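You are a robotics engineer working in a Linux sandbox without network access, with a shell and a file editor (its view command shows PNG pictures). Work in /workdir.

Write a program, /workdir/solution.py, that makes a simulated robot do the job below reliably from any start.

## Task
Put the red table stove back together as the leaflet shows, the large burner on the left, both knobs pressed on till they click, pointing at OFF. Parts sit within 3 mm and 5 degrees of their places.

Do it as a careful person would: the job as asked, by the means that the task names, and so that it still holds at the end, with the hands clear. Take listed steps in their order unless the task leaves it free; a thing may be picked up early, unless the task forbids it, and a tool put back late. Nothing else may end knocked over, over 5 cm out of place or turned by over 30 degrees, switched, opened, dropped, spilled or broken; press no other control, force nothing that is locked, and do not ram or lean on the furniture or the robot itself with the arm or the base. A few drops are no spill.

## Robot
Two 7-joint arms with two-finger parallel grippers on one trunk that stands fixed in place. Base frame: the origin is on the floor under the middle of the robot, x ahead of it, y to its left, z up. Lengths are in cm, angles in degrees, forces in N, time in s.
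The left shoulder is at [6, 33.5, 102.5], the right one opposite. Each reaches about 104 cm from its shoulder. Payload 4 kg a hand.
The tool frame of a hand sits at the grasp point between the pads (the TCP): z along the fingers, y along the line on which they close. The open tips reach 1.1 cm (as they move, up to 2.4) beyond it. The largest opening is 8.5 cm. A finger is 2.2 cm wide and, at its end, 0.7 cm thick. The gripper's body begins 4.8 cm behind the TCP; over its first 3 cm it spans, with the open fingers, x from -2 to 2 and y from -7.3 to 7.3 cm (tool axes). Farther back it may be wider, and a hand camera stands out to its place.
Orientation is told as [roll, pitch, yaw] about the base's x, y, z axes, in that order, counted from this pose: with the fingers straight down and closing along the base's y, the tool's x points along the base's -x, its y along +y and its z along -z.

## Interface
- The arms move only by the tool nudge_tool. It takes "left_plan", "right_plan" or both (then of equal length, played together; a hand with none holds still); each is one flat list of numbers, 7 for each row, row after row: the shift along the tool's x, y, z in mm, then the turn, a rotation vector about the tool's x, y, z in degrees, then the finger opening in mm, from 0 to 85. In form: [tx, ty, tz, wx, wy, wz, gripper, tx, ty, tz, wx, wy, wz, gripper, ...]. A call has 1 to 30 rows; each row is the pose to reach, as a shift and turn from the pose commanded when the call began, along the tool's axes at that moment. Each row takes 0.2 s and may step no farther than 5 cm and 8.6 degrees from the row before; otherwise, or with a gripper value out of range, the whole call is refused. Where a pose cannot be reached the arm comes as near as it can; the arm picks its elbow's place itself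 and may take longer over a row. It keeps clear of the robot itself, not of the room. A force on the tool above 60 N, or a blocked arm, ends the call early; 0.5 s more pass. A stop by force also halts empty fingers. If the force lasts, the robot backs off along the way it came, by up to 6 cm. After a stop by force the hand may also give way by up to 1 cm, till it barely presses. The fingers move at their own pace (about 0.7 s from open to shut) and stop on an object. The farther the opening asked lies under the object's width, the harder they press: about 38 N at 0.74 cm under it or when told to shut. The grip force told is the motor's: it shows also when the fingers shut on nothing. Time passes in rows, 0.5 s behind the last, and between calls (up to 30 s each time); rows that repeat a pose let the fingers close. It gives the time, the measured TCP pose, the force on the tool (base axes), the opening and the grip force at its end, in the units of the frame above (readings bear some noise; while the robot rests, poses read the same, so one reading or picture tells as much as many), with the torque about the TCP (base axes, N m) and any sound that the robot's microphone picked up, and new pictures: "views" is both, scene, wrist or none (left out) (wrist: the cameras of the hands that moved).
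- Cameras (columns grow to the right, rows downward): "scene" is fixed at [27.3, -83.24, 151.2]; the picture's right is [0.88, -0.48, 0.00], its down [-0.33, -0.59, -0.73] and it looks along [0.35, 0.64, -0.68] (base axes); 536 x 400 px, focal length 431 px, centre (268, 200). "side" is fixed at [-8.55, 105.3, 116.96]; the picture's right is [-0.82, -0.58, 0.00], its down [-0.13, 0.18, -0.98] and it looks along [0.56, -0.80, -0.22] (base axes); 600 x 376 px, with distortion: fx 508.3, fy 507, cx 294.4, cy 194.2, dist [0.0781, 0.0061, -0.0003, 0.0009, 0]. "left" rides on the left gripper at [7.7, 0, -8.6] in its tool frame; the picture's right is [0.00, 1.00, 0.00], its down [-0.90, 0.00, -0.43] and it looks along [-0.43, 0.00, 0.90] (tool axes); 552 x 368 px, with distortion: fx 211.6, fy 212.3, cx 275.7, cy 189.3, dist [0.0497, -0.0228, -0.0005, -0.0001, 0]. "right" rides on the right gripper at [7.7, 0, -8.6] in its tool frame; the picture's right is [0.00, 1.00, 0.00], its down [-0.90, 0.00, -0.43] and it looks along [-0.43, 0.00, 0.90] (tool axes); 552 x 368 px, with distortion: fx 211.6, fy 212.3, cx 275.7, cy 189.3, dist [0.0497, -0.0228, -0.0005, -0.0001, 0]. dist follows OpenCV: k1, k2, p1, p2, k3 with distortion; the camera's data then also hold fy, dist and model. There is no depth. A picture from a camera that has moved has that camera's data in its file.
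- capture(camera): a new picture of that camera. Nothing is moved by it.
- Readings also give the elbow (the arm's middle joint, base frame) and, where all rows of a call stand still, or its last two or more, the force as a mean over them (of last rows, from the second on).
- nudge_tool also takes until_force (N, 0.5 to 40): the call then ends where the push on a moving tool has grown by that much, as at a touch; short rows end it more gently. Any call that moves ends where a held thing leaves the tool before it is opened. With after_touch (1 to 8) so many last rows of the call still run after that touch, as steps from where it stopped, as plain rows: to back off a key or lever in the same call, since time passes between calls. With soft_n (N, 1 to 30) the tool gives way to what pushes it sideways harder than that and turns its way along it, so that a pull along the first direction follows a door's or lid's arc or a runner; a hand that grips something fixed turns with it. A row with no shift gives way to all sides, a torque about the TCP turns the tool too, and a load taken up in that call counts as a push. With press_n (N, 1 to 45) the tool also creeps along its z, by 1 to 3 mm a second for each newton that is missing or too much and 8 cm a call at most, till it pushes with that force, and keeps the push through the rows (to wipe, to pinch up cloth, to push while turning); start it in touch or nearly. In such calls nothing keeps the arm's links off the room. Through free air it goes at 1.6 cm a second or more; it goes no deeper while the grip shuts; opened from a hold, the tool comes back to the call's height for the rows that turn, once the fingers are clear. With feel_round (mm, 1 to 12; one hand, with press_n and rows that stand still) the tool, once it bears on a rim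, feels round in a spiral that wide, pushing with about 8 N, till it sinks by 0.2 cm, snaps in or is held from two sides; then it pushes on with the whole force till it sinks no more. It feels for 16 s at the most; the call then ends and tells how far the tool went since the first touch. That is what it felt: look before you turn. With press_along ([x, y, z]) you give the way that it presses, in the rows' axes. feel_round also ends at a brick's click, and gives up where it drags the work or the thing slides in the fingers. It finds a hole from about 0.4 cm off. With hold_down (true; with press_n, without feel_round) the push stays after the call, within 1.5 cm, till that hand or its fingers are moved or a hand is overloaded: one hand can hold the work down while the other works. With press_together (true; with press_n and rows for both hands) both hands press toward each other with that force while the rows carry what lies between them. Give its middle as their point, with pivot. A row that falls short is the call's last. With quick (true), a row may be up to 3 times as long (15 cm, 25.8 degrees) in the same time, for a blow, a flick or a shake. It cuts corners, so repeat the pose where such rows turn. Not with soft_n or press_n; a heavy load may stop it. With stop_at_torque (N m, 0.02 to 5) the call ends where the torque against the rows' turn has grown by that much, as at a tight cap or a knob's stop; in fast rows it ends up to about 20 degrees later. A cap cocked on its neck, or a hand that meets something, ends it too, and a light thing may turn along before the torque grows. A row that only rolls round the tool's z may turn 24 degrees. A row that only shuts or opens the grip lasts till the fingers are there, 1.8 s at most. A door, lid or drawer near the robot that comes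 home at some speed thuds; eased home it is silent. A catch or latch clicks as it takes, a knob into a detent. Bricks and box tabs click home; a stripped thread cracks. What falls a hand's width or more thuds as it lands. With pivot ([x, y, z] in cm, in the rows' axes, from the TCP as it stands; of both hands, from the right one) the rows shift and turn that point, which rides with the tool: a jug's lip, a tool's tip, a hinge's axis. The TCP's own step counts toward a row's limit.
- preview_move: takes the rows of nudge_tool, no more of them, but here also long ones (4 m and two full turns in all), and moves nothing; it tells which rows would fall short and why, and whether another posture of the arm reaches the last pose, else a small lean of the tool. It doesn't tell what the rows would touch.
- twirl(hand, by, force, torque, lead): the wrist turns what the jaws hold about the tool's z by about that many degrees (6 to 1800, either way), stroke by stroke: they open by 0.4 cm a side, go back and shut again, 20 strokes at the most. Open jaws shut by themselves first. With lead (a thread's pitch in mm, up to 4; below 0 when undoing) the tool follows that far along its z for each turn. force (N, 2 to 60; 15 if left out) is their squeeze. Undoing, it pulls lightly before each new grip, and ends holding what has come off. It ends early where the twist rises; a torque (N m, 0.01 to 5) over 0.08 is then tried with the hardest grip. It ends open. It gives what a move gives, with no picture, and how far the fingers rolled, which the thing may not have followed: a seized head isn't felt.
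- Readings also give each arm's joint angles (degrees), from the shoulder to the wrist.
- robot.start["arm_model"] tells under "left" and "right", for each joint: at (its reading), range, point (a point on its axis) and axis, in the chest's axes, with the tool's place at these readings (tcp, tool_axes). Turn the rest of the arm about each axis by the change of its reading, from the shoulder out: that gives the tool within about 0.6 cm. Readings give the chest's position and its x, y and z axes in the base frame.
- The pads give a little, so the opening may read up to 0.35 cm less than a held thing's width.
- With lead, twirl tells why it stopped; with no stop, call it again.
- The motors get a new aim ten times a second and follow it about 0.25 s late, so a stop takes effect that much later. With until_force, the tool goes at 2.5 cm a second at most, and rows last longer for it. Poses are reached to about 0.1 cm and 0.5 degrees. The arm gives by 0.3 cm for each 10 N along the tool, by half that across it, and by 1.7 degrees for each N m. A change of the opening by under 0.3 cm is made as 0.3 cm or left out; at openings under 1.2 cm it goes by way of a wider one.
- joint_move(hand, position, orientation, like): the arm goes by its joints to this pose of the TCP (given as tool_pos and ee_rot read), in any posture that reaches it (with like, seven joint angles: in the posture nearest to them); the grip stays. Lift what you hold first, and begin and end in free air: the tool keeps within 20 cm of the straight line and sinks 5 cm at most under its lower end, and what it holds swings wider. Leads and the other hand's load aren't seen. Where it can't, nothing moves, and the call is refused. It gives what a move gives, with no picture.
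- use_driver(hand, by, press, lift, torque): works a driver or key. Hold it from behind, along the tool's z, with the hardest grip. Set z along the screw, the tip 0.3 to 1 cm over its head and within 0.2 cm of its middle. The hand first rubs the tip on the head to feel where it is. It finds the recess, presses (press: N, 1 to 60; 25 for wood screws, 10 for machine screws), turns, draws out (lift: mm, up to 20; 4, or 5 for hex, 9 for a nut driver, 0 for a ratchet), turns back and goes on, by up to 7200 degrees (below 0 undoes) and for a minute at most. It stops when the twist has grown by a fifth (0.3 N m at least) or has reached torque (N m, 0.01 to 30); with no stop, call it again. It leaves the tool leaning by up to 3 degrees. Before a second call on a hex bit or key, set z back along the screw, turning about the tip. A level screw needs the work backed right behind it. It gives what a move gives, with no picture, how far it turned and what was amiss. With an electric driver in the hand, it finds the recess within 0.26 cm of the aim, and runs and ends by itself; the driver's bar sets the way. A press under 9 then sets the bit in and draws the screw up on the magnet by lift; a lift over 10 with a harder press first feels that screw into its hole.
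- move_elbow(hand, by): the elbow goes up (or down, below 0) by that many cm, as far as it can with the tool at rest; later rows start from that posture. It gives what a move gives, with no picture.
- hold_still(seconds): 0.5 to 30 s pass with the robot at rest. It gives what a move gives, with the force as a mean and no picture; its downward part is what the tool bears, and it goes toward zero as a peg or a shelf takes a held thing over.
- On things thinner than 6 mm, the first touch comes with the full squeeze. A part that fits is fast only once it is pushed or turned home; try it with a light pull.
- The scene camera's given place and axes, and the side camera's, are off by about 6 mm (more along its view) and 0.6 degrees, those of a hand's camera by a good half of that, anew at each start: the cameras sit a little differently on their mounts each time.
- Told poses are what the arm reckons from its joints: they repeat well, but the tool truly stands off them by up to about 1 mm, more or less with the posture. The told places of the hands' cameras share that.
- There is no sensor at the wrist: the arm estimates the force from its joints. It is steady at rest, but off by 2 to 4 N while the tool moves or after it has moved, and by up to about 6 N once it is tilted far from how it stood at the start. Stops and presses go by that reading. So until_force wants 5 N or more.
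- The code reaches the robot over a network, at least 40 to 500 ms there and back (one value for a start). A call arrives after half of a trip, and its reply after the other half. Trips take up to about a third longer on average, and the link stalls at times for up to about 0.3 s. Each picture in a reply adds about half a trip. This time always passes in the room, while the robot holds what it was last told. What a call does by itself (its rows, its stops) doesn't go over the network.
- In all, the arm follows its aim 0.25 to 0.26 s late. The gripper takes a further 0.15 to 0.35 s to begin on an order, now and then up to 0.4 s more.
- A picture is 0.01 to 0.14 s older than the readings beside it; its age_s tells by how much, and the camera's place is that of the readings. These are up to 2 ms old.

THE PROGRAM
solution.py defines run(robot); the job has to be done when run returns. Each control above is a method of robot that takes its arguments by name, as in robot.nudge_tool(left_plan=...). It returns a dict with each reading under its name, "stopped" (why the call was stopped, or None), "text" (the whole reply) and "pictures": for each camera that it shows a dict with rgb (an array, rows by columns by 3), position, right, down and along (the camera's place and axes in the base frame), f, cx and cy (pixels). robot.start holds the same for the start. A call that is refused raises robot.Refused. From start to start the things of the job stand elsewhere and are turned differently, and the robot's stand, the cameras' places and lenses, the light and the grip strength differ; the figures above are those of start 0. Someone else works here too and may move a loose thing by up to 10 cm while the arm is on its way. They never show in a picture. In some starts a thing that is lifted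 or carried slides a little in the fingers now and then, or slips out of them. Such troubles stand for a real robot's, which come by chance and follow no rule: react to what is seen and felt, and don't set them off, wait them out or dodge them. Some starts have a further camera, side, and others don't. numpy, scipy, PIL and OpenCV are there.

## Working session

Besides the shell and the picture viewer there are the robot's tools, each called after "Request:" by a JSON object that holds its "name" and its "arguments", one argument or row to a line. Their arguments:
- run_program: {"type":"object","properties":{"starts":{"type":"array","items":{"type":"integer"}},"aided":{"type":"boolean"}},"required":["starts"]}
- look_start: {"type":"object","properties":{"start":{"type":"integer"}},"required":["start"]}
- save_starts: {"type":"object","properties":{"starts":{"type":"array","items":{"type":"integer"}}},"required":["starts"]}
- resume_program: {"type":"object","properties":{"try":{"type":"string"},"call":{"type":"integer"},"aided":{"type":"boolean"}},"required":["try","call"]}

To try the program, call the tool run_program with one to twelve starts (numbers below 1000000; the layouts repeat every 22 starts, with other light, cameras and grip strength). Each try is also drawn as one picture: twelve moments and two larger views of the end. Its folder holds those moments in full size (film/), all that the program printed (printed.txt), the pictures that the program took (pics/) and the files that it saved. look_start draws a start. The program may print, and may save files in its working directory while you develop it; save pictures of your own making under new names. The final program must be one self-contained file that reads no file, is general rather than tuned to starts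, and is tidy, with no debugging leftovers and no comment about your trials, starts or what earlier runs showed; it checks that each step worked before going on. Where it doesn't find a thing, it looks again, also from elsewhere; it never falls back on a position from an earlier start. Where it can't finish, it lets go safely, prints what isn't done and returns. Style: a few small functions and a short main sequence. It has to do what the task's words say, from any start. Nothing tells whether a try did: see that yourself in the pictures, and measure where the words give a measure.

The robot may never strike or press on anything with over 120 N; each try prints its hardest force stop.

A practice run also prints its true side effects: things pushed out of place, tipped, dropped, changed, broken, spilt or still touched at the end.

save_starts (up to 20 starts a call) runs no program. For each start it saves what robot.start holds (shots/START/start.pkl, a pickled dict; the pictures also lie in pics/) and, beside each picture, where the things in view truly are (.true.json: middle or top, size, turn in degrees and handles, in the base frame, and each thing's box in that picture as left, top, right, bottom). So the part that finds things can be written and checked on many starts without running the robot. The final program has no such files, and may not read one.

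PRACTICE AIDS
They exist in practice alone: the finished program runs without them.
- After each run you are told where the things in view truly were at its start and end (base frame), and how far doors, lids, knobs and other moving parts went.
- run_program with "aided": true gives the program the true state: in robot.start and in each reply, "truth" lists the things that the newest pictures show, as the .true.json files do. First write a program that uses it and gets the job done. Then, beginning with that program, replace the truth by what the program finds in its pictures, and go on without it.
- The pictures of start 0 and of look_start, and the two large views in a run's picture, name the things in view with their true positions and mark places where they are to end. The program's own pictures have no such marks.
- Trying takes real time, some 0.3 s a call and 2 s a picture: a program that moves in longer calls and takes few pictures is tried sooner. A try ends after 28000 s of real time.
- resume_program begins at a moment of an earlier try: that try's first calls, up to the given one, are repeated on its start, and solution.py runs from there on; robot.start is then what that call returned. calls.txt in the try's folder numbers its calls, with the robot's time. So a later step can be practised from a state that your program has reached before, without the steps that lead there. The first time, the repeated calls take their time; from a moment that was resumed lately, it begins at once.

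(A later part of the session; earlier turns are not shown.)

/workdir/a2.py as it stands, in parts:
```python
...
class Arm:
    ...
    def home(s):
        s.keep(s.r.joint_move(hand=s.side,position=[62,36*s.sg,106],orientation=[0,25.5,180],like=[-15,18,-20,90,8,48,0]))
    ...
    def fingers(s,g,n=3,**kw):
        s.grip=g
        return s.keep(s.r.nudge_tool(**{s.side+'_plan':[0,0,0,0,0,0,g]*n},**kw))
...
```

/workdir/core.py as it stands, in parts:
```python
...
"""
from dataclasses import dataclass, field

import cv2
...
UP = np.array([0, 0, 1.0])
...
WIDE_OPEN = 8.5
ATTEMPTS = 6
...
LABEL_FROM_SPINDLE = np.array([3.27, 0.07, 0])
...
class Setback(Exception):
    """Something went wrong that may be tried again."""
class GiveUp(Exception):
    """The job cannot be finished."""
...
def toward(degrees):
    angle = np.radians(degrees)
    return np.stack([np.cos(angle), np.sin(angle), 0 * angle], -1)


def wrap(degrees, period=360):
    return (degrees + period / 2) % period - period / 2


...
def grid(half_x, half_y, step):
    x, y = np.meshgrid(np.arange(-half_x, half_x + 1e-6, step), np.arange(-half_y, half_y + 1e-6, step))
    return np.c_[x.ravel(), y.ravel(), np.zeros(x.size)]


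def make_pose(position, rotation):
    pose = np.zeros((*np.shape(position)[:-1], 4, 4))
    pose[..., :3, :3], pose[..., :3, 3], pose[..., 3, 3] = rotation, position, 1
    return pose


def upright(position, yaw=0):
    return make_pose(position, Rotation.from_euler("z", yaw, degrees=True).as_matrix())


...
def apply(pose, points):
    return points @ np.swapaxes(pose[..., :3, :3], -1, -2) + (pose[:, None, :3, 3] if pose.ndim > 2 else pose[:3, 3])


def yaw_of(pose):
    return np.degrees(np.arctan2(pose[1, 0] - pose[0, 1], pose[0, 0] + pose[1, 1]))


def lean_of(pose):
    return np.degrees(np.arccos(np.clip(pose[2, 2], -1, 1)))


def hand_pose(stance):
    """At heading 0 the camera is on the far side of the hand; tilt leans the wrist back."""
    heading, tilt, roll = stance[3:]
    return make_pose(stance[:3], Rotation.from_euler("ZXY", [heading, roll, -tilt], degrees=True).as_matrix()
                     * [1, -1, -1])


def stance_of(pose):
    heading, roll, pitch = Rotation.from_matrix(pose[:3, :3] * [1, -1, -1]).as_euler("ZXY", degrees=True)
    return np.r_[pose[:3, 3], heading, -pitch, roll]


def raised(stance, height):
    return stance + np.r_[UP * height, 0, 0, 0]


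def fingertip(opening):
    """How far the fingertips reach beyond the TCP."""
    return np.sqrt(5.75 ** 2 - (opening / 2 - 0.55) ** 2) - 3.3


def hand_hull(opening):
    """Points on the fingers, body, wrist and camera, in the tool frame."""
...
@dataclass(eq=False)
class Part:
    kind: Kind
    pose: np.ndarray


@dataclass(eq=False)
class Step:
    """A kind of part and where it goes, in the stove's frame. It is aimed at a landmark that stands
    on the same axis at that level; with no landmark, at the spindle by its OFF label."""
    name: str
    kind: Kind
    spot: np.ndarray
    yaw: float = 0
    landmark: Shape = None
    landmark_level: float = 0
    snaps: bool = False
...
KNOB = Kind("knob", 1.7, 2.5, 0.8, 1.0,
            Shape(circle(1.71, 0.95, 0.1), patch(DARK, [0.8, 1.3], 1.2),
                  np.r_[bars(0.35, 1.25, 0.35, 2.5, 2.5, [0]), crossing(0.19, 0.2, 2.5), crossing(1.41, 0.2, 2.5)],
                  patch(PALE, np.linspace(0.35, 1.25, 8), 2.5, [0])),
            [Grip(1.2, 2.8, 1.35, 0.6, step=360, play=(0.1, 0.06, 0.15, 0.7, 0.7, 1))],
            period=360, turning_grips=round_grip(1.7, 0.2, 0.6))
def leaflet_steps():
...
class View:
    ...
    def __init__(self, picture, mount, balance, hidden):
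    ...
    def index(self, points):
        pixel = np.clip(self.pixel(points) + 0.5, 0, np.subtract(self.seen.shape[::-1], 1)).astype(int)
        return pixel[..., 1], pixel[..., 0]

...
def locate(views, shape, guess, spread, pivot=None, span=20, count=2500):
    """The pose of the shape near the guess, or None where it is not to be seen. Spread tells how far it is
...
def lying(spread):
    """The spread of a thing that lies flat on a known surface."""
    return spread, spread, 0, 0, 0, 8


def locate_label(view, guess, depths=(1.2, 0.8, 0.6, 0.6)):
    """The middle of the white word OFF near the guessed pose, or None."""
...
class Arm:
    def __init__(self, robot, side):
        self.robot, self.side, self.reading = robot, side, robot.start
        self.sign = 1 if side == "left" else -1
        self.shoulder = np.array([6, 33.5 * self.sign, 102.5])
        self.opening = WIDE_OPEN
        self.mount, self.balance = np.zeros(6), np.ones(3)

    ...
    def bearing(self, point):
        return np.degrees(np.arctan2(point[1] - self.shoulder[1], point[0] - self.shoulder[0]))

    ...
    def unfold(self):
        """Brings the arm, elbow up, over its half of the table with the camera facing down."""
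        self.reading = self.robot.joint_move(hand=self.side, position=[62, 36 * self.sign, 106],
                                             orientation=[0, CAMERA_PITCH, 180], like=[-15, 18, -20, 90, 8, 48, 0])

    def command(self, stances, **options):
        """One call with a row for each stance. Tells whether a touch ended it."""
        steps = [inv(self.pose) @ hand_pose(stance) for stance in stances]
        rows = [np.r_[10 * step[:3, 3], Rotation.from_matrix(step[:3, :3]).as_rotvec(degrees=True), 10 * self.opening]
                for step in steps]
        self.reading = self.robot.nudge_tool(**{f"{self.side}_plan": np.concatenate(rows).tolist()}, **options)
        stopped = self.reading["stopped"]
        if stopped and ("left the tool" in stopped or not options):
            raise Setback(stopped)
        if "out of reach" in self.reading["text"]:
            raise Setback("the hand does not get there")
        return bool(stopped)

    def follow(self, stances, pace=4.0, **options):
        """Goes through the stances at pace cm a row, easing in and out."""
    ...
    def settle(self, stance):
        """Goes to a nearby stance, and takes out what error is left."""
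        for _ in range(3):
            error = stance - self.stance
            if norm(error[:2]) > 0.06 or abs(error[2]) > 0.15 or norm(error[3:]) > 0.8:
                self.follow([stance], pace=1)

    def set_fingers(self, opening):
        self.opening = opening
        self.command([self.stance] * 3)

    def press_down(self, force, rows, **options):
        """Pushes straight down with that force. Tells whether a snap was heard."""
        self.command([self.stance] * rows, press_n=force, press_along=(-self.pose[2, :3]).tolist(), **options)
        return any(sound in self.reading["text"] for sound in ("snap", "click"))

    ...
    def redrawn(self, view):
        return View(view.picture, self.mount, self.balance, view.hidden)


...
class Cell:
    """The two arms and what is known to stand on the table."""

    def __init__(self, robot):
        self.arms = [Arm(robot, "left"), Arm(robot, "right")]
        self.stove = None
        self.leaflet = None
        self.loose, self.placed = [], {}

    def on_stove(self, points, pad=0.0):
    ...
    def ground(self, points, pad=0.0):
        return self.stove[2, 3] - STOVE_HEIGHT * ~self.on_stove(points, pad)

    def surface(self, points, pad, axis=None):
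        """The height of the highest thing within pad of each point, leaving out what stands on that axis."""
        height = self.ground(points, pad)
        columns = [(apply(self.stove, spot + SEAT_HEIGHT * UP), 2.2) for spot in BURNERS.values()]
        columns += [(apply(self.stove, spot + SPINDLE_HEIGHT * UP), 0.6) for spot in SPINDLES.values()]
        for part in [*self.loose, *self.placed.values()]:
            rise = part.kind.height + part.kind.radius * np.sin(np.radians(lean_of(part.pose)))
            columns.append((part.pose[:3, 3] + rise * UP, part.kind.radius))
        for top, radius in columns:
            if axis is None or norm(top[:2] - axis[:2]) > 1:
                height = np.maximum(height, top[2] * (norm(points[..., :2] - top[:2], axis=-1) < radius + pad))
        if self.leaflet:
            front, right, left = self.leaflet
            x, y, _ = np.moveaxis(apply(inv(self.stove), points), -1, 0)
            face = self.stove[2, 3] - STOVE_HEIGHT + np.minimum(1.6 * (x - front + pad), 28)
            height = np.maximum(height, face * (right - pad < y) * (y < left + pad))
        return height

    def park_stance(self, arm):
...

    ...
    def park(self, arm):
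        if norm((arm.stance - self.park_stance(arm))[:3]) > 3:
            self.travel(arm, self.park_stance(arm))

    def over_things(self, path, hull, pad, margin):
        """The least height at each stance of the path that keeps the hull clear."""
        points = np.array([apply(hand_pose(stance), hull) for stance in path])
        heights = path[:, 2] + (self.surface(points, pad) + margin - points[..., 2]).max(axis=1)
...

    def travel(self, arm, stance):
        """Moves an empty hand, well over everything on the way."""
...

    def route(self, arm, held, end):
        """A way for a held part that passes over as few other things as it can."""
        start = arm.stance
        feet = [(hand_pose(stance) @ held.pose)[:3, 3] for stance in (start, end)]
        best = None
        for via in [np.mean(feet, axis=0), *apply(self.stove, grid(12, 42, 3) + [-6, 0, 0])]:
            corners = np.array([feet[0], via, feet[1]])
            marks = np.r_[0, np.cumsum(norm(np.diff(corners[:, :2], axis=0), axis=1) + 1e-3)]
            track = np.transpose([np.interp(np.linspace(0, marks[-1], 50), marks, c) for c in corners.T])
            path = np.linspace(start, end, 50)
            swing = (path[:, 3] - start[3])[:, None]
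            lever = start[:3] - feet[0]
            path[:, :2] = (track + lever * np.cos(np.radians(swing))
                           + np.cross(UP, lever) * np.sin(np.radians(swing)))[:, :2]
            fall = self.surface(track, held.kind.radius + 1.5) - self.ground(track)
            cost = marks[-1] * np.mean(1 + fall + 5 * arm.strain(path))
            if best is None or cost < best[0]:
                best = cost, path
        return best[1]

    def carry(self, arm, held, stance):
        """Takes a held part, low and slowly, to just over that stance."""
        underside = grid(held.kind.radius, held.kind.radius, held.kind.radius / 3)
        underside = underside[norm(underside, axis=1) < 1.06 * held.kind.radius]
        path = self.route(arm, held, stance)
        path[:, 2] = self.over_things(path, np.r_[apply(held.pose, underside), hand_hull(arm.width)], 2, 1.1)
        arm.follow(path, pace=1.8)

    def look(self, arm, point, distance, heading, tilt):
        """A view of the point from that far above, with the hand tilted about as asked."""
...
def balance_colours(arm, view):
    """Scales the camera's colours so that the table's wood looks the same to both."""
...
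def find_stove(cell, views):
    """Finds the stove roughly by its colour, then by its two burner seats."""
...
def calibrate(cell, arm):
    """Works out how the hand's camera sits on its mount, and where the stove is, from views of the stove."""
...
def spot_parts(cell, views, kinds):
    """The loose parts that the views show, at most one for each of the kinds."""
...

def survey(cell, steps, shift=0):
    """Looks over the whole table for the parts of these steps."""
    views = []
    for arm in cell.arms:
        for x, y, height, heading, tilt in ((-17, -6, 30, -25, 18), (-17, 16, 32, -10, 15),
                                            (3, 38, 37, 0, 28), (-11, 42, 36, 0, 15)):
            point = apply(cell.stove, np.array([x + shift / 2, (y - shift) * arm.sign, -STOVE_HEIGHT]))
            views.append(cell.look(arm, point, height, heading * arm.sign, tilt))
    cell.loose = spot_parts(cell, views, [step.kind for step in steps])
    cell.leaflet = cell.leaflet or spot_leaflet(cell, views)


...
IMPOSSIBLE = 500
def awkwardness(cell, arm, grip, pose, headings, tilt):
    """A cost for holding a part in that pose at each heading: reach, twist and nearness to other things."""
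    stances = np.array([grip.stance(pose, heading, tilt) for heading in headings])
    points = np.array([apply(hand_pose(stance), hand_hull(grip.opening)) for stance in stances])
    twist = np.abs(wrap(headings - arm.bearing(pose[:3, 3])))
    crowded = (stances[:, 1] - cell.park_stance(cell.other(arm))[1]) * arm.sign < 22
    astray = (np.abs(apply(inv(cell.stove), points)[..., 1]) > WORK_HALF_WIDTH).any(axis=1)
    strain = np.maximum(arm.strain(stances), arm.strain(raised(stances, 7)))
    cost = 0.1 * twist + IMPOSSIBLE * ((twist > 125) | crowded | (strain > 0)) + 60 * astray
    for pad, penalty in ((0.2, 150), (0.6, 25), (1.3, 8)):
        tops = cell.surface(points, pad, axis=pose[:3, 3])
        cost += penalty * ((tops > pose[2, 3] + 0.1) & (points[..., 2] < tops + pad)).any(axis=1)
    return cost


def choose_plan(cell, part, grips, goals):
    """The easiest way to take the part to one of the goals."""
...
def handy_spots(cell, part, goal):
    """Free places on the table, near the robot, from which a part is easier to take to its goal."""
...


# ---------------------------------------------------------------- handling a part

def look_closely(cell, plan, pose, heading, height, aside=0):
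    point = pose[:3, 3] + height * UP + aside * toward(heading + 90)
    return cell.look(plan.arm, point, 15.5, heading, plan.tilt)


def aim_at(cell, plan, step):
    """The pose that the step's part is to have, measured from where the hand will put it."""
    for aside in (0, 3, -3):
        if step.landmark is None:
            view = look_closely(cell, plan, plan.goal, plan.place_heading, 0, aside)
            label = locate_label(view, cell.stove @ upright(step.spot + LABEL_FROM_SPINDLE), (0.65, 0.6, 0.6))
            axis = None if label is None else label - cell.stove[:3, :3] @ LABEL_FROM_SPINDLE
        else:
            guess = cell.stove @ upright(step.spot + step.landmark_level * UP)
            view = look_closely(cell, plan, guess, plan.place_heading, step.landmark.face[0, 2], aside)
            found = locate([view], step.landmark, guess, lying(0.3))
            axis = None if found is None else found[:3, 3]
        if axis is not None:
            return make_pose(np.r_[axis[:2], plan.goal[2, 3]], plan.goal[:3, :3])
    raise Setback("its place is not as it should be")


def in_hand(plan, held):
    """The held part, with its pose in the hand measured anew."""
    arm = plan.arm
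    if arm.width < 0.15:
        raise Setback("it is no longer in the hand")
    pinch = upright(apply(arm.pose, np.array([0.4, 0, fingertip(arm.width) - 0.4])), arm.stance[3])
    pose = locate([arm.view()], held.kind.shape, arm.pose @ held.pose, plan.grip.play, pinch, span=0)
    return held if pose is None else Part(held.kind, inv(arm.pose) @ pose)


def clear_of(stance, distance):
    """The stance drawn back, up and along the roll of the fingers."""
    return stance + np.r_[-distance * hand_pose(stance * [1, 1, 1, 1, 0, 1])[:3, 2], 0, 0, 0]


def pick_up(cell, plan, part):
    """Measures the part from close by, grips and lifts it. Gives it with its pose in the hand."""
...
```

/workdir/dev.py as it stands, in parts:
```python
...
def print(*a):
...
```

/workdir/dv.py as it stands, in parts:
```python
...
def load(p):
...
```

View /workdir/tmp/a.png

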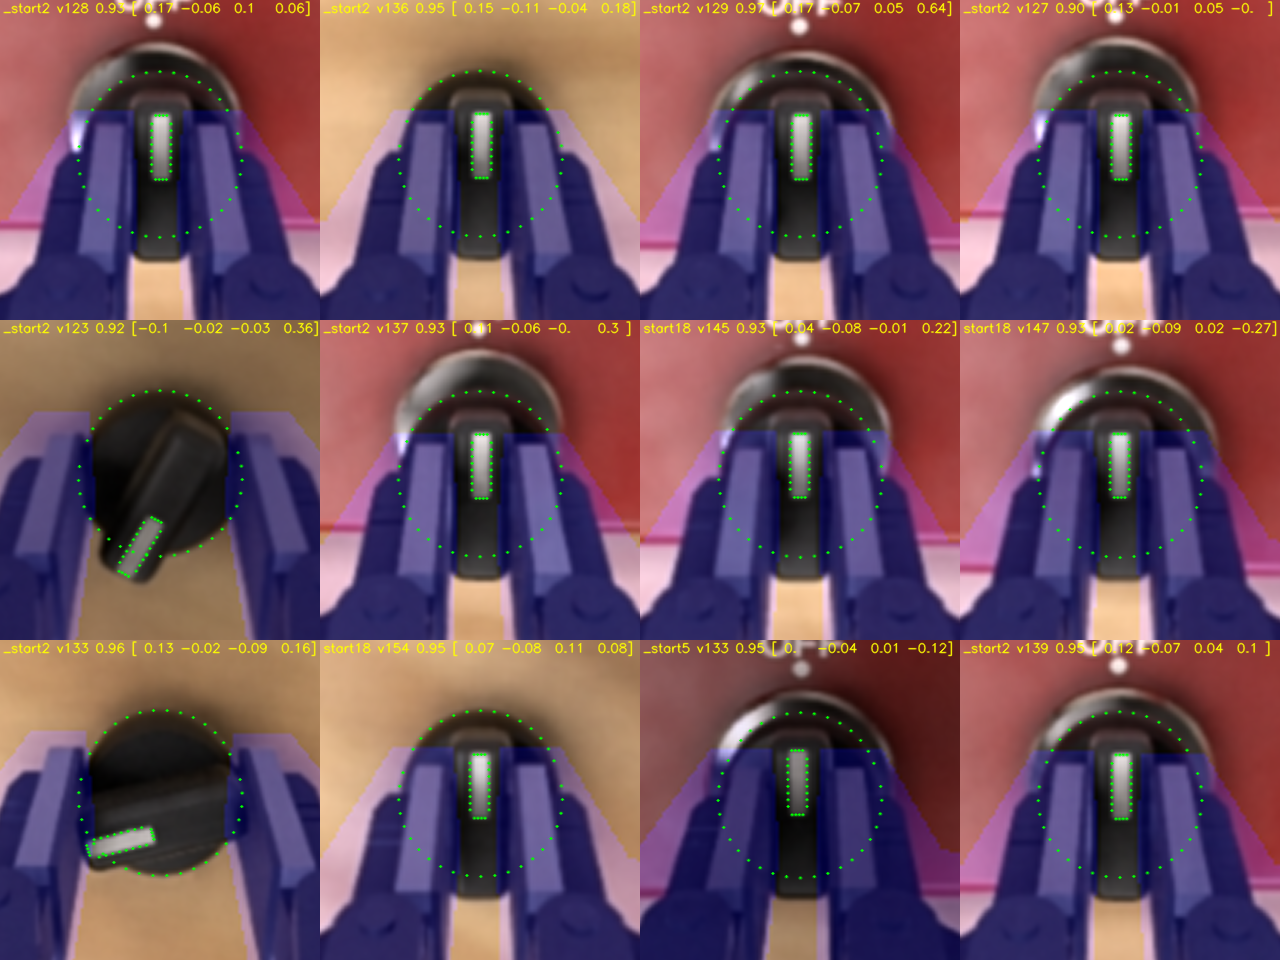

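```bash
cd /workdir && (python3 rp2.py 016_start8,016_start5,016_start2,016_start18 ring,cup,crown,cap,support,bezel > tmp/o1.txt &  python3 rp.py 016_start8,016_start5,016_start2,016_start18 pick_up,aim_at,is_home > tmp/o2.txt; wait); cat tmp/o1.txt tmp/o2.txt
```

```text
bezel 33 share [0.88 0.88 0.9  0.92 0.92] mean [-0.02 -0.05 -0.03  0.29 -0.  ] max [0.17 0.15 0.09 1.77 0.  ] 0.3s
burner cap 40 share [0.78 0.8  0.82 0.83 0.83] mean [ 0.07 -0.07  0.01  0.23 -0.  ] max [0.24 0.24 0.19 2.23 0.  ] 0.3s
burner crown 32 share [0.77 0.78 0.78 0.81 0.84] mean [ 0.03 -0.08  0.02  0.06  0.  ] max [0.16 0.21 0.1  1.77 0.  ] 0.3s
burner cup 33 share [0.77 0.78 0.8  0.8  0.8 ] mean [ 0.02 -0.05  0.01 -0.45 -0.  ] max [0.15 0.18 0.11 2.18 0.  ] 0.3s
drip ring 35 share [0.74 0.75 0.75 0.81 0.84] mean [-0.01 -0.04 -0.09 -0.15  0.  ] max [0.17 0.18 0.25 3.47 0.  ] 0.3s
pan support 41 share [0.78 0.8  0.81 0.81 0.82] mean [ 0.01 -0.04  0.1   0.29 -0.03] max [0.16 0.16 0.27 1.08 0.43] 0.4s
('aim_at', 'burner crown') 8 share [0.79 0.83 0.93 0.93 0.96] mean [ 0.03 -0.07  0.05  0.   -0.  ] max [0.16 0.14 0.06 0.   0.  ]
('aim_at', 'burner cup') 8 share [0.83 0.9  0.96 0.97 0.97] mean [ 0.   -0.03  0.    0.    0.  ] max [0.12 0.13 0.01 0.   0.  ]
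('aim_at', 'rim') 8 share [0.81 1.   1.   1.   1.  ] 
('aim_at', 'seat') 17 share [0.92 0.93 0.96 0.96 0.99] 
('is_home', 'bezel') 8 share [0.93 0.96 0.96 0.97 0.97] mean [-0.03 -0.04  0.    0.03 -0.  ] max [0.1  0.15 0.   0.03 0.  ]
('is_home', 'burner cap') 8 share [0.82 0.84 0.88 0.9  0.9 ] mean [ 0.08 -0.06  0.    0.02  0.  ] max [0.2  0.21 0.01 0.03 0.  ]
('is_home', 'burner crown') 8 share [0.78 0.83 0.88 0.89 0.9 ] mean [ 0.01 -0.08  0.06  0.02 -0.  ] max [0.1  0.15 0.06 0.04 0.  ]
('is_home', 'burner cup') 8 share [0.8  0.83 0.91 0.92 0.92] mean [ 0.   -0.04 -0.    0.03 -0.  ] max [0.11 0.11 0.01 0.05 0.  ]
('is_home', 'drip ring') 8 share [0.82 0.82 0.86 0.87 0.88] mean [-0.02 -0.04  0.02  0.15 -0.  ] max [0.13 0.11 0.03 0.22 0.  ]
('is_home', 'knob') 6 share [0.96 0.96 0.97 0.97 0.98] mean [ 0.02 -0.06 -0.04  0.01  0.08] max [0.11 0.11 0.05 0.01 0.89]
('is_home', 'pan support') 8 share [0.87 0.89 0.89 0.89 0.89] mean [-0.02 -0.03  0.05  0.1  -0.03] max [0.15 0.09 0.06 0.15 0.41]
('pick_up', 'bezel') 8 share [0.98 1.   1.   1.   1.  ] mean [-0.01 -0.03  0.    0.    0.  ] max [0.13 0.18 0.01 0.   0.  ]
('pick_up', 'burner cap') 8 share [1. 1. 1. 1. 1.] mean [ 0.03 -0.06  0.    0.   -0.  ] max [0.11 0.12 0.01 0.   0.  ]
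('pick_up', 'burner crown') 8 share [0.92 0.94 0.97 1.   1.  ] mean [ 0.02 -0.05  0.05  0.   -0.  ] max [0.14 0.12 0.06 0.   0.  ]
('pick_up', 'burner cup') 9 share [0.97 1.   1.   1.   1.  ] mean [ 0.04 -0.06  0.    0.    0.  ] max [0.13 0.14 0.01 0.   0.  ]
('pick_up', 'drip ring') 8 share [0.99 0.99 0.99 0.99 1.  ] mean [-0.02 -0.04  0.    0.   -0.  ] max [0.15 0.09 0.01 0.   0.  ]
('pick_up', 'knob') 12 share [0.97 0.98 0.98 0.98 0.98] mean [ 0.01 -0.03  0.06  0.   -0.29] max [0.16 0.11 0.06 0.   2.07]
('pick_up', 'pan support') 8 share [0.86 0.88 0.91 0.91 0.91] mean [-0.03 -0.04  0.05  0.   -0.17] max [0.13 0.1  0.06 0.   0.41]
```

```bash
cd /workdir && python3 - <<'EOF'
import json,glob
t=json.load(open(glob.glob('shots/5/pics/*scene.true.json')[0]))
t=t['things'] if isinstance(t,dict) else t
for x in t:
    if any(w in x['name'] for w in ('stove','leaf','table','small drip')): print(json.dumps(x)[:420])
print([x['name'] for x in t])
EOF
ls runs/016_start18; head -c 1500 runs/016_start18/printed.txt; grep -n "left the tool" -B2 -A3 runs/016_start18/log.txt | cut -c1-250
```

```text
{"name": "stove knob bezel", "centre": [69.4, 20.7, 74.4], "size": [4.4, 4.4, 0.8], "yaw": -82.0, "tilt": 0, "foot_top_z": [74.0, 74.8], "box": [202, 254, 221, 270]}
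{"name": "small drip ring", "centre": [61.5, -53.1, 74.6], "size": [11.8, 11.8, 1.2], "yaw": 111.0, "tilt": 0, "foot_top_z": [74.0, 75.2], "box": [362, 130, 399, 151]}
{"name": "stove knob bezel", "centre": [57.9, -37.8, 74.4], "size": [4.4, 4.4, 0.8], "yaw": -140.0, "tilt": 0, "foot_top_z": [74.0, 74.8], "box": [361, 161, 376, 171]}
{"name": "black stove knob", "centre": [74.0, 38.1, 75.2], "size": [3.4, 3.4, 2.5], "yaw": -97.0, "tilt": 0, "foot_top_z": [74.0, 76.5], "box": [133, 288, 150, 307]}
{"name": "black stove knob", "centre": [84.5, -47.0, 75.2], "size": [3.4, 3.4, 2.5], "yaw": -73.0, "tilt": 0, "foot_top_z": [74.0, 76.5], "box": [307, 121, 317, 131]}
{"name": "red table stove", "centre": [74.0, -5.0, 77.9], "size": [41.0, 23.0, 7.8], "yaw": -90.0, "tilt": 0, "foot_top_z": [74.0, 81.8], "box": [178, 139, 336, 257]}
['large drip ring', 'large burner cup', 'large burner crown', 'large burner cap', 'large pan support', 'stove knob bezel', 'small drip ring', 'small burner cup', 'small burner crown', 'small burner cap', 'small pan support', 'stove knob bezel', 'black stove knob', 'black stove knob', 'red table stove']
calls.txt
film
film.png
log.pkl
log.txt
pics
printed.txt
solution.py
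[129] small burner cup: stopped in row 16 (right hand): the held thing left the tool; the commanded pose is now the measured one; looking again
[364] left knob: the fingers did not get it; looking again
[454] The stove is together.
38-[122 259s]   fit pick_up small burner cup v48 sc 0.79 sh 1.00 col 1.0 mv [ 0.12 -0.1   0.  ] err [ 0.01 -0.11  0.01] yaw 0.0 lean 0.0/0 
39-[128 270s]   fit in_hand small burner cup v49 sc 0.56 sh 0.87 col 0.9 mv [ 0.01 -0.03 -0.03] err [-0.02 -0.04  0.01] yaw -0.0 lean 0.2/0 
40:[129 274s]   text {} ['stopped in row 16 (right hand): the held thing left the tool; the commanded pose is now the mea']
41:[129 274s] >>> small burner cup: stopped in row 16 (right hand): the held thing left the tool; the commanded pose is now the measured one; looking again
42-[130 277s]   text {'until_force': 7} ['stopped in row 11 (right hand): the force on the tool changed by as much as was asked; the comm']
43-[130 277s]   follow free_hands {'until_force': 7} off [ 0.01 -0.01  6.69  0.1   0.1  -0.  ] F [0.9, -0.8, 1.5] w 0.0
44-[150 312s] survey 17.5s (np.float64(19.0), np.float64(-19.5), np.float64(21.5)) 11 []
```

```bash
cd /workdir && python3 - <<'EOF'
s=open('core.py').read()

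def rep(a,b,cnt=1):
    global s
    assert s.count(a)>=1,a
    s=s.replace(a,b)

rep('from dataclasses import dataclass, field\n','from contextlib import suppress\nfrom dataclasses import dataclass, field\n')
rep('''class Part:
    kind: Kind
    pose: np.ndarray
''','''class Part:
    """A part and its pose as last known, which is in doubt after a setback."""
    kind: Kind
    pose: np.ndarray
    in_doubt: bool = False


@dataclass
class Load:
    """A part in the fingers, with its pose in the tool frame as it was gripped and as it is now."""
    part: Part
    grip: Grip
    gripped: np.ndarray
    pose: np.ndarray
''')
rep('''        self.opening = WIDE_OPEN
        self.mount, self.balance''','''        self.opening, self.load = WIDE_OPEN, None
        self.mount, self.balance''')
rep('''        stopped = self.reading["stopped"]
        if stopped and ("left the tool" in stopped or not options):
            raise Setback(stopped)
''','''        stopped = self.reading["stopped"] or ""
        if self.load and ("left the tool" in stopped or self.width < 0.15):
            self.unload()
            raise Setback("it slipped out of the fingers")
        if stopped and not options:
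            raise Setback(stopped)
''')
rep('''    def command(self, stances, **options):''','''    def unload(self):
        """Notes that the held part has left the hand here."""
        self.load.part.pose, self.load = self.pose @ self.load.pose, None

    def command(self, stances, **options):''')
rep('''        for part in [*self.loose, *self.placed.values()]:
            rise = part.kind.height + part.kind.radius * np.sin(np.radians(lean_of(part.pose)))
            columns.append((part.pose[:3, 3] + rise * UP, part.kind.radius))
''','''        held = [arm.load.part for arm in self.arms if arm.load]
        for part in [*self.loose, *self.placed.values()]:
            rise = part.kind.height + part.kind.radius * np.sin(np.radians(lean_of(part.pose)))
            if part not in held:
                columns.append((part.pose[:3, 3] + rise * UP, part.kind.radius + 2 * part.in_doubt))
''')
rep('''            self.travel(arm, self.park_stance(arm))

''','''            self.travel(arm, self.park_stance(arm))
            if arm.reading[f"{arm.side}_joint angles"][5] < 0:
                arm.unfold()

''')
rep('''    def route(self, arm, held, end):
        """A way for a held part that passes over as few other things as it can."""
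        start = arm.stance
        feet = [(hand_pose(stance) @ held.pose)[:3, 3] for stance in (start, end)]''','''    def route(self, arm, end):
        """A way for the held part that passes over as few other things as it can."""
        start = arm.stance
        feet = [(hand_pose(stance) @ arm.load.pose)[:3, 3] for stance in (start, end)]''')
rep('self.surface(track, held.kind.radius + 1.5)','self.surface(track, arm.load.part.kind.radius + 1.5)')
rep('''    def carry(self, arm, held, stance):
        """Takes a held part, low and slowly, to just over that stance."""
        underside = grid(held.kind.radius, held.kind.radius, held.kind.radius / 3)
        underside = underside[norm(underside, axis=1) < 1.06 * held.kind.radius]
        path = self.route(arm, held, stance)
        path[:, 2] = self.over_things(path, np.r_[apply(held.pose, underside), hand_hull(arm.width)], 2, 1.1)
''','''    def carry(self, arm, stance):
        """Takes the held part, low and slowly, to just over that stance."""
        disc = grid(1, 1, 1 / 3)
        underside = apply(arm.load.pose, arm.load.part.kind.radius * disc[norm(disc, axis=1) < 1.06])
        path = self.route(arm, stance)
        path[:, 2] = self.over_things(path, np.r_[underside, hand_hull(arm.width)], 2, 1.1)
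''')
rep('''        cost += penalty * ((tops > pose[2, 3] + 0.1) & (points[..., 2] < tops + pad)).any(axis=1)
''','''        depth = ((tops > pose[2, 3] + 0.1) * (tops + pad - points[..., 2])).max(axis=1)
        cost += penalty * (depth > 0) * (1 + depth / 3)
''')

tail=s[s.index('# ---------------------------------------------------------------- handling a part'):]
new='''# ---------------------------------------------------------------- handling a part

def look_closely(cell, plan, pose, heading, height, aside=0):
    point = pose[:3, 3] + height * UP + aside * toward(heading + 90)
    return cell.look(plan.arm, point, 15.5, heading, plan.tilt)


def aim_at(cell, plan, step):
    """The pose that the step's part is to have, measured from where the hand will put it."""
    for aside in (0, 3, -3):
        if step.landmark is None:
            view = look_closely(cell, plan, plan.goal, plan.place_heading, 0, aside)
            label = locate_label(view, cell.stove @ upright(step.spot + LABEL_FROM_SPINDLE), (0.65, 0.6, 0.6))
            axis = None if label is None else label - cell.stove[:3, :3] @ LABEL_FROM_SPINDLE
        else:
            guess = cell.stove @ upright(step.spot + step.landmark_level * UP)
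            view = look_closely(cell, plan, guess, plan.place_heading, step.landmark.face[0, 2], aside)
            found = locate([view], step.landmark, guess, lying(0.3))
            axis = None if found is None else found[:3, 3]
        if axis is not None:
            return make_pose(np.r_[axis[:2], plan.goal[2, 3]], plan.goal[:3, :3])
    raise Setback("its place is not as it should be")


def measure_load(arm):
    """Measures anew how the held part sits in the fingers. Gives how far it has shifted."""
    load, view = arm.load, arm.view()
    pinch = upright(apply(arm.pose, np.array([0.4, 0, fingertip(arm.width) - 0.4])), arm.stance[3])
    for play in np.outer((1, 3), load.grip.play):
        pose = locate([view], load.part.kind.shape, arm.pose @ load.gripped, play, pinch, span=0)
        if pose is not None:
            before, load.pose = load.pose, inv(arm.pose) @ pose
            return norm((load.pose - before)[:3, 3])
    return 0


def clear_of(stance, distance):
    """The stance drawn back, up and along the roll of the fingers."""
    return stance + np.r_[-distance * hand_pose(stance * [1, 1, 1, 1, 0, 1])[:3, 2], 0, 0, 0]


def pick_up(cell, plan, part):
    """Measures the part from close by, grips and lifts it."""
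    arm, grip = plan.arm, plan.grip
    view = look_closely(cell, plan, part.pose, plan.pick_heading, part.kind.height)
    pose = locate([view], part.kind.shape, part.pose, lying(0.5), span=180 if part.kind is KNOB else 20)
    if pose is None or abs(wrap(yaw_of(pose) - yaw_of(part.pose))) > 25:
        raise Setback("it is not where it was")
    grasp = grip.stance(pose, plan.pick_heading + wrap(yaw_of(pose) - yaw_of(part.pose)), plan.tilt)
    part.pose = pose
    arm.opening = grip.opening
    cell.travel(arm, clear_of(grasp, 2.5))
    arm.settle(clear_of(grasp, 2.5))
    arm.follow([grasp], pace=0.5, until_force=10)
    if arm.stance[2] > grasp[2] + 0.3:
        raise Setback("the fingers met something")
    arm.set_fingers(0)
    if abs(arm.width - grip.width) > (0.3 if grip.width < 1 else 0.5):
        raise Setback("the fingers did not get it")
    arm.load = Load(part, grip, inv(arm.pose) @ pose, inv(arm.pose) @ pose)
    arm.follow([raised(arm.stance, 1.2)], pace=0.5)
    measure_load(arm)


def let_go(arm):
    grip = arm.load.grip
    arm.unload()
    arm.set_fingers(grip.opening - 0.2 * (grip.width > 1))
    arm.follow([clear_of(arm.stance, 2.5)], pace=1)


def set_down(cell, arm, pose):
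    """Puts the held part down in that pose, off its place."""
    part, stance = arm.load.part, stance_of(pose @ inv(arm.load.pose))
    cell.carry(arm, stance)
    arm.follow([raised(stance, -0.1)], pace=0.3, until_force=7)
    let_go(arm)
    part.pose = pose


def stance_for(load, goal, heading):
    """The stance near that heading which holds the part upright at the goal."""
    turn = wrap(heading - stance_of(goal @ inv(load.pose))[3])
    return stance_of(goal @ upright(0 * UP, turn - wrap(turn, load.part.kind.period)) @ inv(load.pose))


def sits(pose, goal):
    """Whether a part in that pose is in its place."""
    error = inv(goal) @ pose
    return norm(error[:2, 3]) < 0.3 and abs(error[2, 3]) < 0.3 and lean_of(error) < 5


def line_up(arm, goal, heading):
    """Holds the part level, just over its place. Gives the stance in which it will be home."""
    gap = arm.load.part.kind.depth + 0.35
    measure_load(arm)
    for _ in range(3):
        arm.settle(raised(stance_for(arm.load, goal, heading), gap))
        if measure_load(arm) < 0.1:
            break
    arm.settle(raised(stance_for(arm.load, goal, heading), gap))
    return stance_for(arm.load, goal, heading)


def insert(cell, plan, goal, step):
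    """Lowers the held part into its place, and presses it on if it has to snap."""
    arm = plan.arm
    cell.carry(arm, stance_for(arm.load, goal, plan.place_heading))
    clear = arm.stance[2]
    for _ in range(3):
        stance = line_up(arm, goal, plan.place_heading)
        arm.follow([raised(stance, -0.1)], pace=0.25, until_force=7)
        if arm.stance[2] - stance[2] > 0.45 * step.kind.depth:
            arm.press_down(10, 5, feel_round=4)
        measure_load(arm)
        if sits(arm.pose @ arm.load.pose, goal) and (not step.snaps or any(arm.press_down(f, 15) for f in (32, 42))):
            return
        arm.follow([np.r_[arm.stance[:2], clear, arm.stance[3:]]], pace=0.5)
    raise Setback("it did not go in")


def free_hands(cell):
    """Puts back whatever a hand still holds, opens the fingers and lifts them off."""
    for arm in cell.arms:
        with suppress(Setback):
            if arm.load:
                set_down(cell, arm, arm.load.part.pose)
        with suppress(Setback):
            if arm.load:
                arm.follow([raised(arm.stance, -10)], pace=0.5, until_force=7)
                arm.unload()
        if arm.opening < WIDE_OPEN:
            with suppress(Setback):
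                arm.set_fingers(min(arm.width + 1.2, WIDE_OPEN))
            with suppress(Setback):
                arm.follow([raised(arm.stance, 7)], pace=2)


# ---------------------------------------------------------------- the job

def look_around(cell, pose, height, turn=0):
    """Two views, from either side, of what stands at that pose."""
    arm = min(cell.arms, key=lambda arm: norm(arm.shoulder - pose[:3, 3]))
    heading = arm.bearing(pose[:3, 3]) + turn
    return [cell.look(arm, pose[:3, 3] + height * UP + aside * toward(heading + 90), 15.5, heading, 20)
            for aside in (-4, 4)]


def is_home(cell, step):
    """Whether the step's part is seen sitting in its place."""
    goal = cell.goal(step)
    for turn in (0, 40):
        views = look_around(cell, goal, step.kind.height, turn)
        pose = locate(views, step.kind.shape, goal, (0.15, 0.15, 0.02, 0.3, 0.3, 5))
        if pose is not None and sits(pose, goal) and abs(wrap(yaw_of(pose) - yaw_of(goal), step.kind.period)) < 4.5:
            return True
    return False


def search(cell, part, turn):
    """Looks for a part within a few centimetres of where it was, however it leans."""
    cell.loose.remove(part)
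    foot = part.pose[:3, 3]
    low, high = cell.ground(foot, -1), min(cell.surface(foot, part.kind.radius + 1), foot[2] + 0.3)
    guess = upright(np.r_[foot[:2], (2 * low + high) / 3])
    cell.loose.append(part)
    views = look_around(cell, guess, part.kind.height, turn)
    pose = locate(views, part.kind.shape, guess, (1.5, 1.5, 0.1 + abs(high - low) / 2, 10, 10, 8), span=180, count=20000)
    if pose is not None:
        part.pose, part.in_doubt = pose, False


def find(cell, step, count):
    """The loose part for this step. One that is in doubt is looked for again, first where it was."""
    def choice():
        return max((part for part in cell.loose if part.kind is step.kind), default=None,
                   key=lambda part: (part.in_doubt, part.pose[1, 3] * step.spot[1]))

    part = choice()
    if part and part.in_doubt:
        search(cell, part, 40 * (count % 2 - 1))
    if part is None or part.in_doubt:
        survey(cell, shift=6 * (1 - count % 2))
        part = choice()
    if part is None:
        raise Setback("it was not found")
    return part


def bring_nearer(cell, part, plan):
    """Moves a part that is hard to take to its goal to a handier spot. Gives the plan from there on."""
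    spots = handy_spots(cell, part, plan.goal) if plan.cost > IMPOSSIBLE / 5 else []
    detour = spots and choose_plan(cell, part, part.kind.turning_grips or part.kind.grips, spots)
    if not detour or detour.cost > plan.cost - 60:
        return plan
    pick_up(cell, detour, part)
    set_down(cell, detour.arm, upright(detour.goal[:3, 3], yaw_of(part.pose) + detour.place_heading - detour.pick_heading))
    return choose_plan(cell, part, part.kind.grips, [plan.goal])


def put_on(cell, step, part):
    """One try at putting the part in its place."""
    if not step.snaps and sits(part.pose, cell.goal(step)) and is_home(cell, step):
        return
    plan = bring_nearer(cell, part, choose_plan(cell, part, step.kind.grips, [cell.goal(step)]))
    in_the_way = norm((part.pose - plan.goal)[:2, 3]) < 2 * part.kind.radius + 1
    goal = plan.goal if in_the_way else aim_at(cell, plan, step)
    pick_up(cell, plan, part)
    insert(cell, plan, goal, step)
    let_go(plan.arm)
    if not is_home(cell, step):
        raise Setback("it does not sit right")


def install(cell, step):
    """Does one step, looking again after each setback."""
    for count in range(ATTEMPTS):
        part = None
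        try:
            part = find(cell, step, count)
            put_on(cell, step, part)
            cell.loose.remove(part)
            cell.placed[step] = Part(step.kind, cell.goal(step))
            return
        except Setback as setback:
            print(f"{step.name}: {setback}; looking again")
            free_hands(cell)
            if part:
                part.in_doubt = True
    raise GiveUp(f"the {step.name} could not be put on")


def get_ready(cell):
    """Unfolds the arms, finds the stove and calibrates the hand cameras on it."""
    views = []
    for arm in cell.arms:
        arm.unfold()
    for arm in cell.arms:
        view = arm.view()
        balance_colours(arm, view)
        views.append(arm.redrawn(view))
    find_stove(cell, views)
    for arm in cell.arms:
        calibrate(cell, arm)


def stand_back(cell):
    free_hands(cell)
    for arm in cell.arms:
        with suppress(Setback):
            if cell.stove is not None:
                cell.park(arm)


def run(robot):
    cell = Cell(robot, leaflet_steps())
    try:
        get_ready(cell)
        for step in cell.steps:
            install(cell, step)
    except (GiveUp, Setback, robot.Refused) as reason:
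        print(f"Stopping: {reason}")
    stand_back(cell)
    left = [step.name for step in cell.steps_left()]
    print("Not done: " + ", ".join(left) if left else "The stove is together.")
'''
s=s.replace(tail,new)
rep('''    def __init__(self, robot):
        self.arms = [Arm(robot, "left"), Arm(robot, "right")]
        self.stove = None
        self.leaflet = None
        self.loose, self.placed = [], {}
''','''    def __init__(self, robot, steps):
        self.arms, self.steps = [Arm(robot, "left"), Arm(robot, "right")], steps
        self.stove, self.leaflet = None, None
        self.loose, self.placed = [], {}

    def steps_left(self):
        return [step for step in self.steps if step not in self.placed]

    def goal(self, step):
        return self.stove @ upright(step.spot + step.kind.level * UP, step.yaw)
''')
rep('''def survey(cell, steps, shift=0):
    """Looks over the whole table for the parts of these steps."""''','''def survey(cell, shift):
    """Looks over the whole table for the parts that are still to be put on."""''')
rep('spot_parts(cell, views, [step.kind for step in steps])','spot_parts(cell, views, [step.kind for step in cell.steps_left()])')
rep('shift=6 * (1 - count % 2)','shift=6 * (count // 2 % 2)')
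open('core.py','w').write(s)
EOF
python3 -c "import core"; python3 - <<'EOF'
import pickle
L=pickle.load(open('/workdir/runs/016_start5/log.pkl','rb'))
print(list(L['calls'][0][2].keys()))
EOF
```

```text
['stopped', 'text', 'time', 'left_tool_pos', 'left_ee_rot', 'left_contact_force', 'left_ft_torque', 'left_gripper_width', 'left_grip_force', 'left_joint angles', 'left_elbow', 'right_tool_pos', 'right_ee_rot', 'right_contact_force', 'right_ft_torque', 'right_gripper_width', 'right_grip_force', 'right_joint angles', 'right_elbow', 'chest position', 'chest axes']
```

```bash
cd /workdir && cat runs/016_start*/log.txt runs/015*/log.txt | grep -E "fit (pick_up|is_home|aim_at|find_stove)" | sed -E 's/.*fit ([a-z_]+) (large |small )?([a-z ]+) v[0-9]+ sc ([0-9.]+) sh ([0-9.]+) col ([0-9.]+).*/\1_\3 \6/; s/ ([a-z])/_\1/g' | sort | awk '{a[$1]=a[$1]" "$2} END{for(k in a) print k, substr(a[k],1,30)}' | sort
```

```text
[102  213s]
[105  222s]
[107  226s]
[126  257s]
[129  266s]
[131  269s]
[149  300s]
[152  309s]
[154  312s]
[173  346s]
[176  354s]
[178  358s]
[199  394s]
[202  403s]
[204  405s]
[206  407s]
[208  410s]
[226  441s]
[229  450s]
[231  453s]
[248  482s]
[269  527s]
[271  529s]
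[273  532s]
[293  574s]
[295  577s]
[297  579s]
[335  653s]
[337  656s]
[339  658s]
[49  113s]
[51  117s]
[68  148s]
[7  25s] 25s]
[71  160s]
[73  164s]
aim_at_burner_crown  0.9 1.0 1.0 1.0 1.0 1.0 1.0 1
aim_at_burner_cup  0.9 1.0 1.0 1.0 1.0 1.0 1.0 1
aim_at_rim  0.9 0.9 0.9 0.9 0.9 0.9 0.9 0
aim_at_seat  0.8 0.9 0.9 0.9 0.9 0.9 0.9 0
find_stove_seat  0.9 0.9 0.9 0.9 0.9 0.9 0.9 0
is_home_bezel  0.8 0.9 1.0 1.0 1.0 1.0 1.0 1
is_home_burner_cap  0.8 0.9 0.9 0.9 0.9 0.9 0.9 1
is_home_burner_crown  0.9 1.0 1.0 1.0 1.0 1.0 1.0 1
is_home_burner_cup  1.0 1.0 1.0 1.0 1.0 1.0 1.0 1
is_home_drip_ring  1.0 1.0 1.0 1.0 1.0 1.0 1.0 1
is_home_knob  0.9 0.9 0.9 0.9 0.9 0.9
is_home_pan_support  0.9 0.9 0.9 1.0 1.0 1.0 1.0 1
pick_up_bezel  0.9 0.9 0.9 1.0 1.0 1.0 1.0 1
pick_up_burner_cap  0.8 0.8 0.8 0.8 0.8 0.9 0.9 1
pick_up_burner_crown  0.8 0.9 1.0 1.0 1.0 1.0 1.0 1
pick_up_burner_cup  1.0 1.0 1.0 1.0 1.0 1.0 1.0 1
pick_up_drip_ring  1.0 1.0 1.0 1.0 1.0 1.0 1.0 1
pick_up_knob  0.8 0.9 0.9 0.9 0.9 0.9 0.9 0
pick_up_pan_support  0.9 0.9 1.0 1.0 1.0 1.0 1.0 1
```

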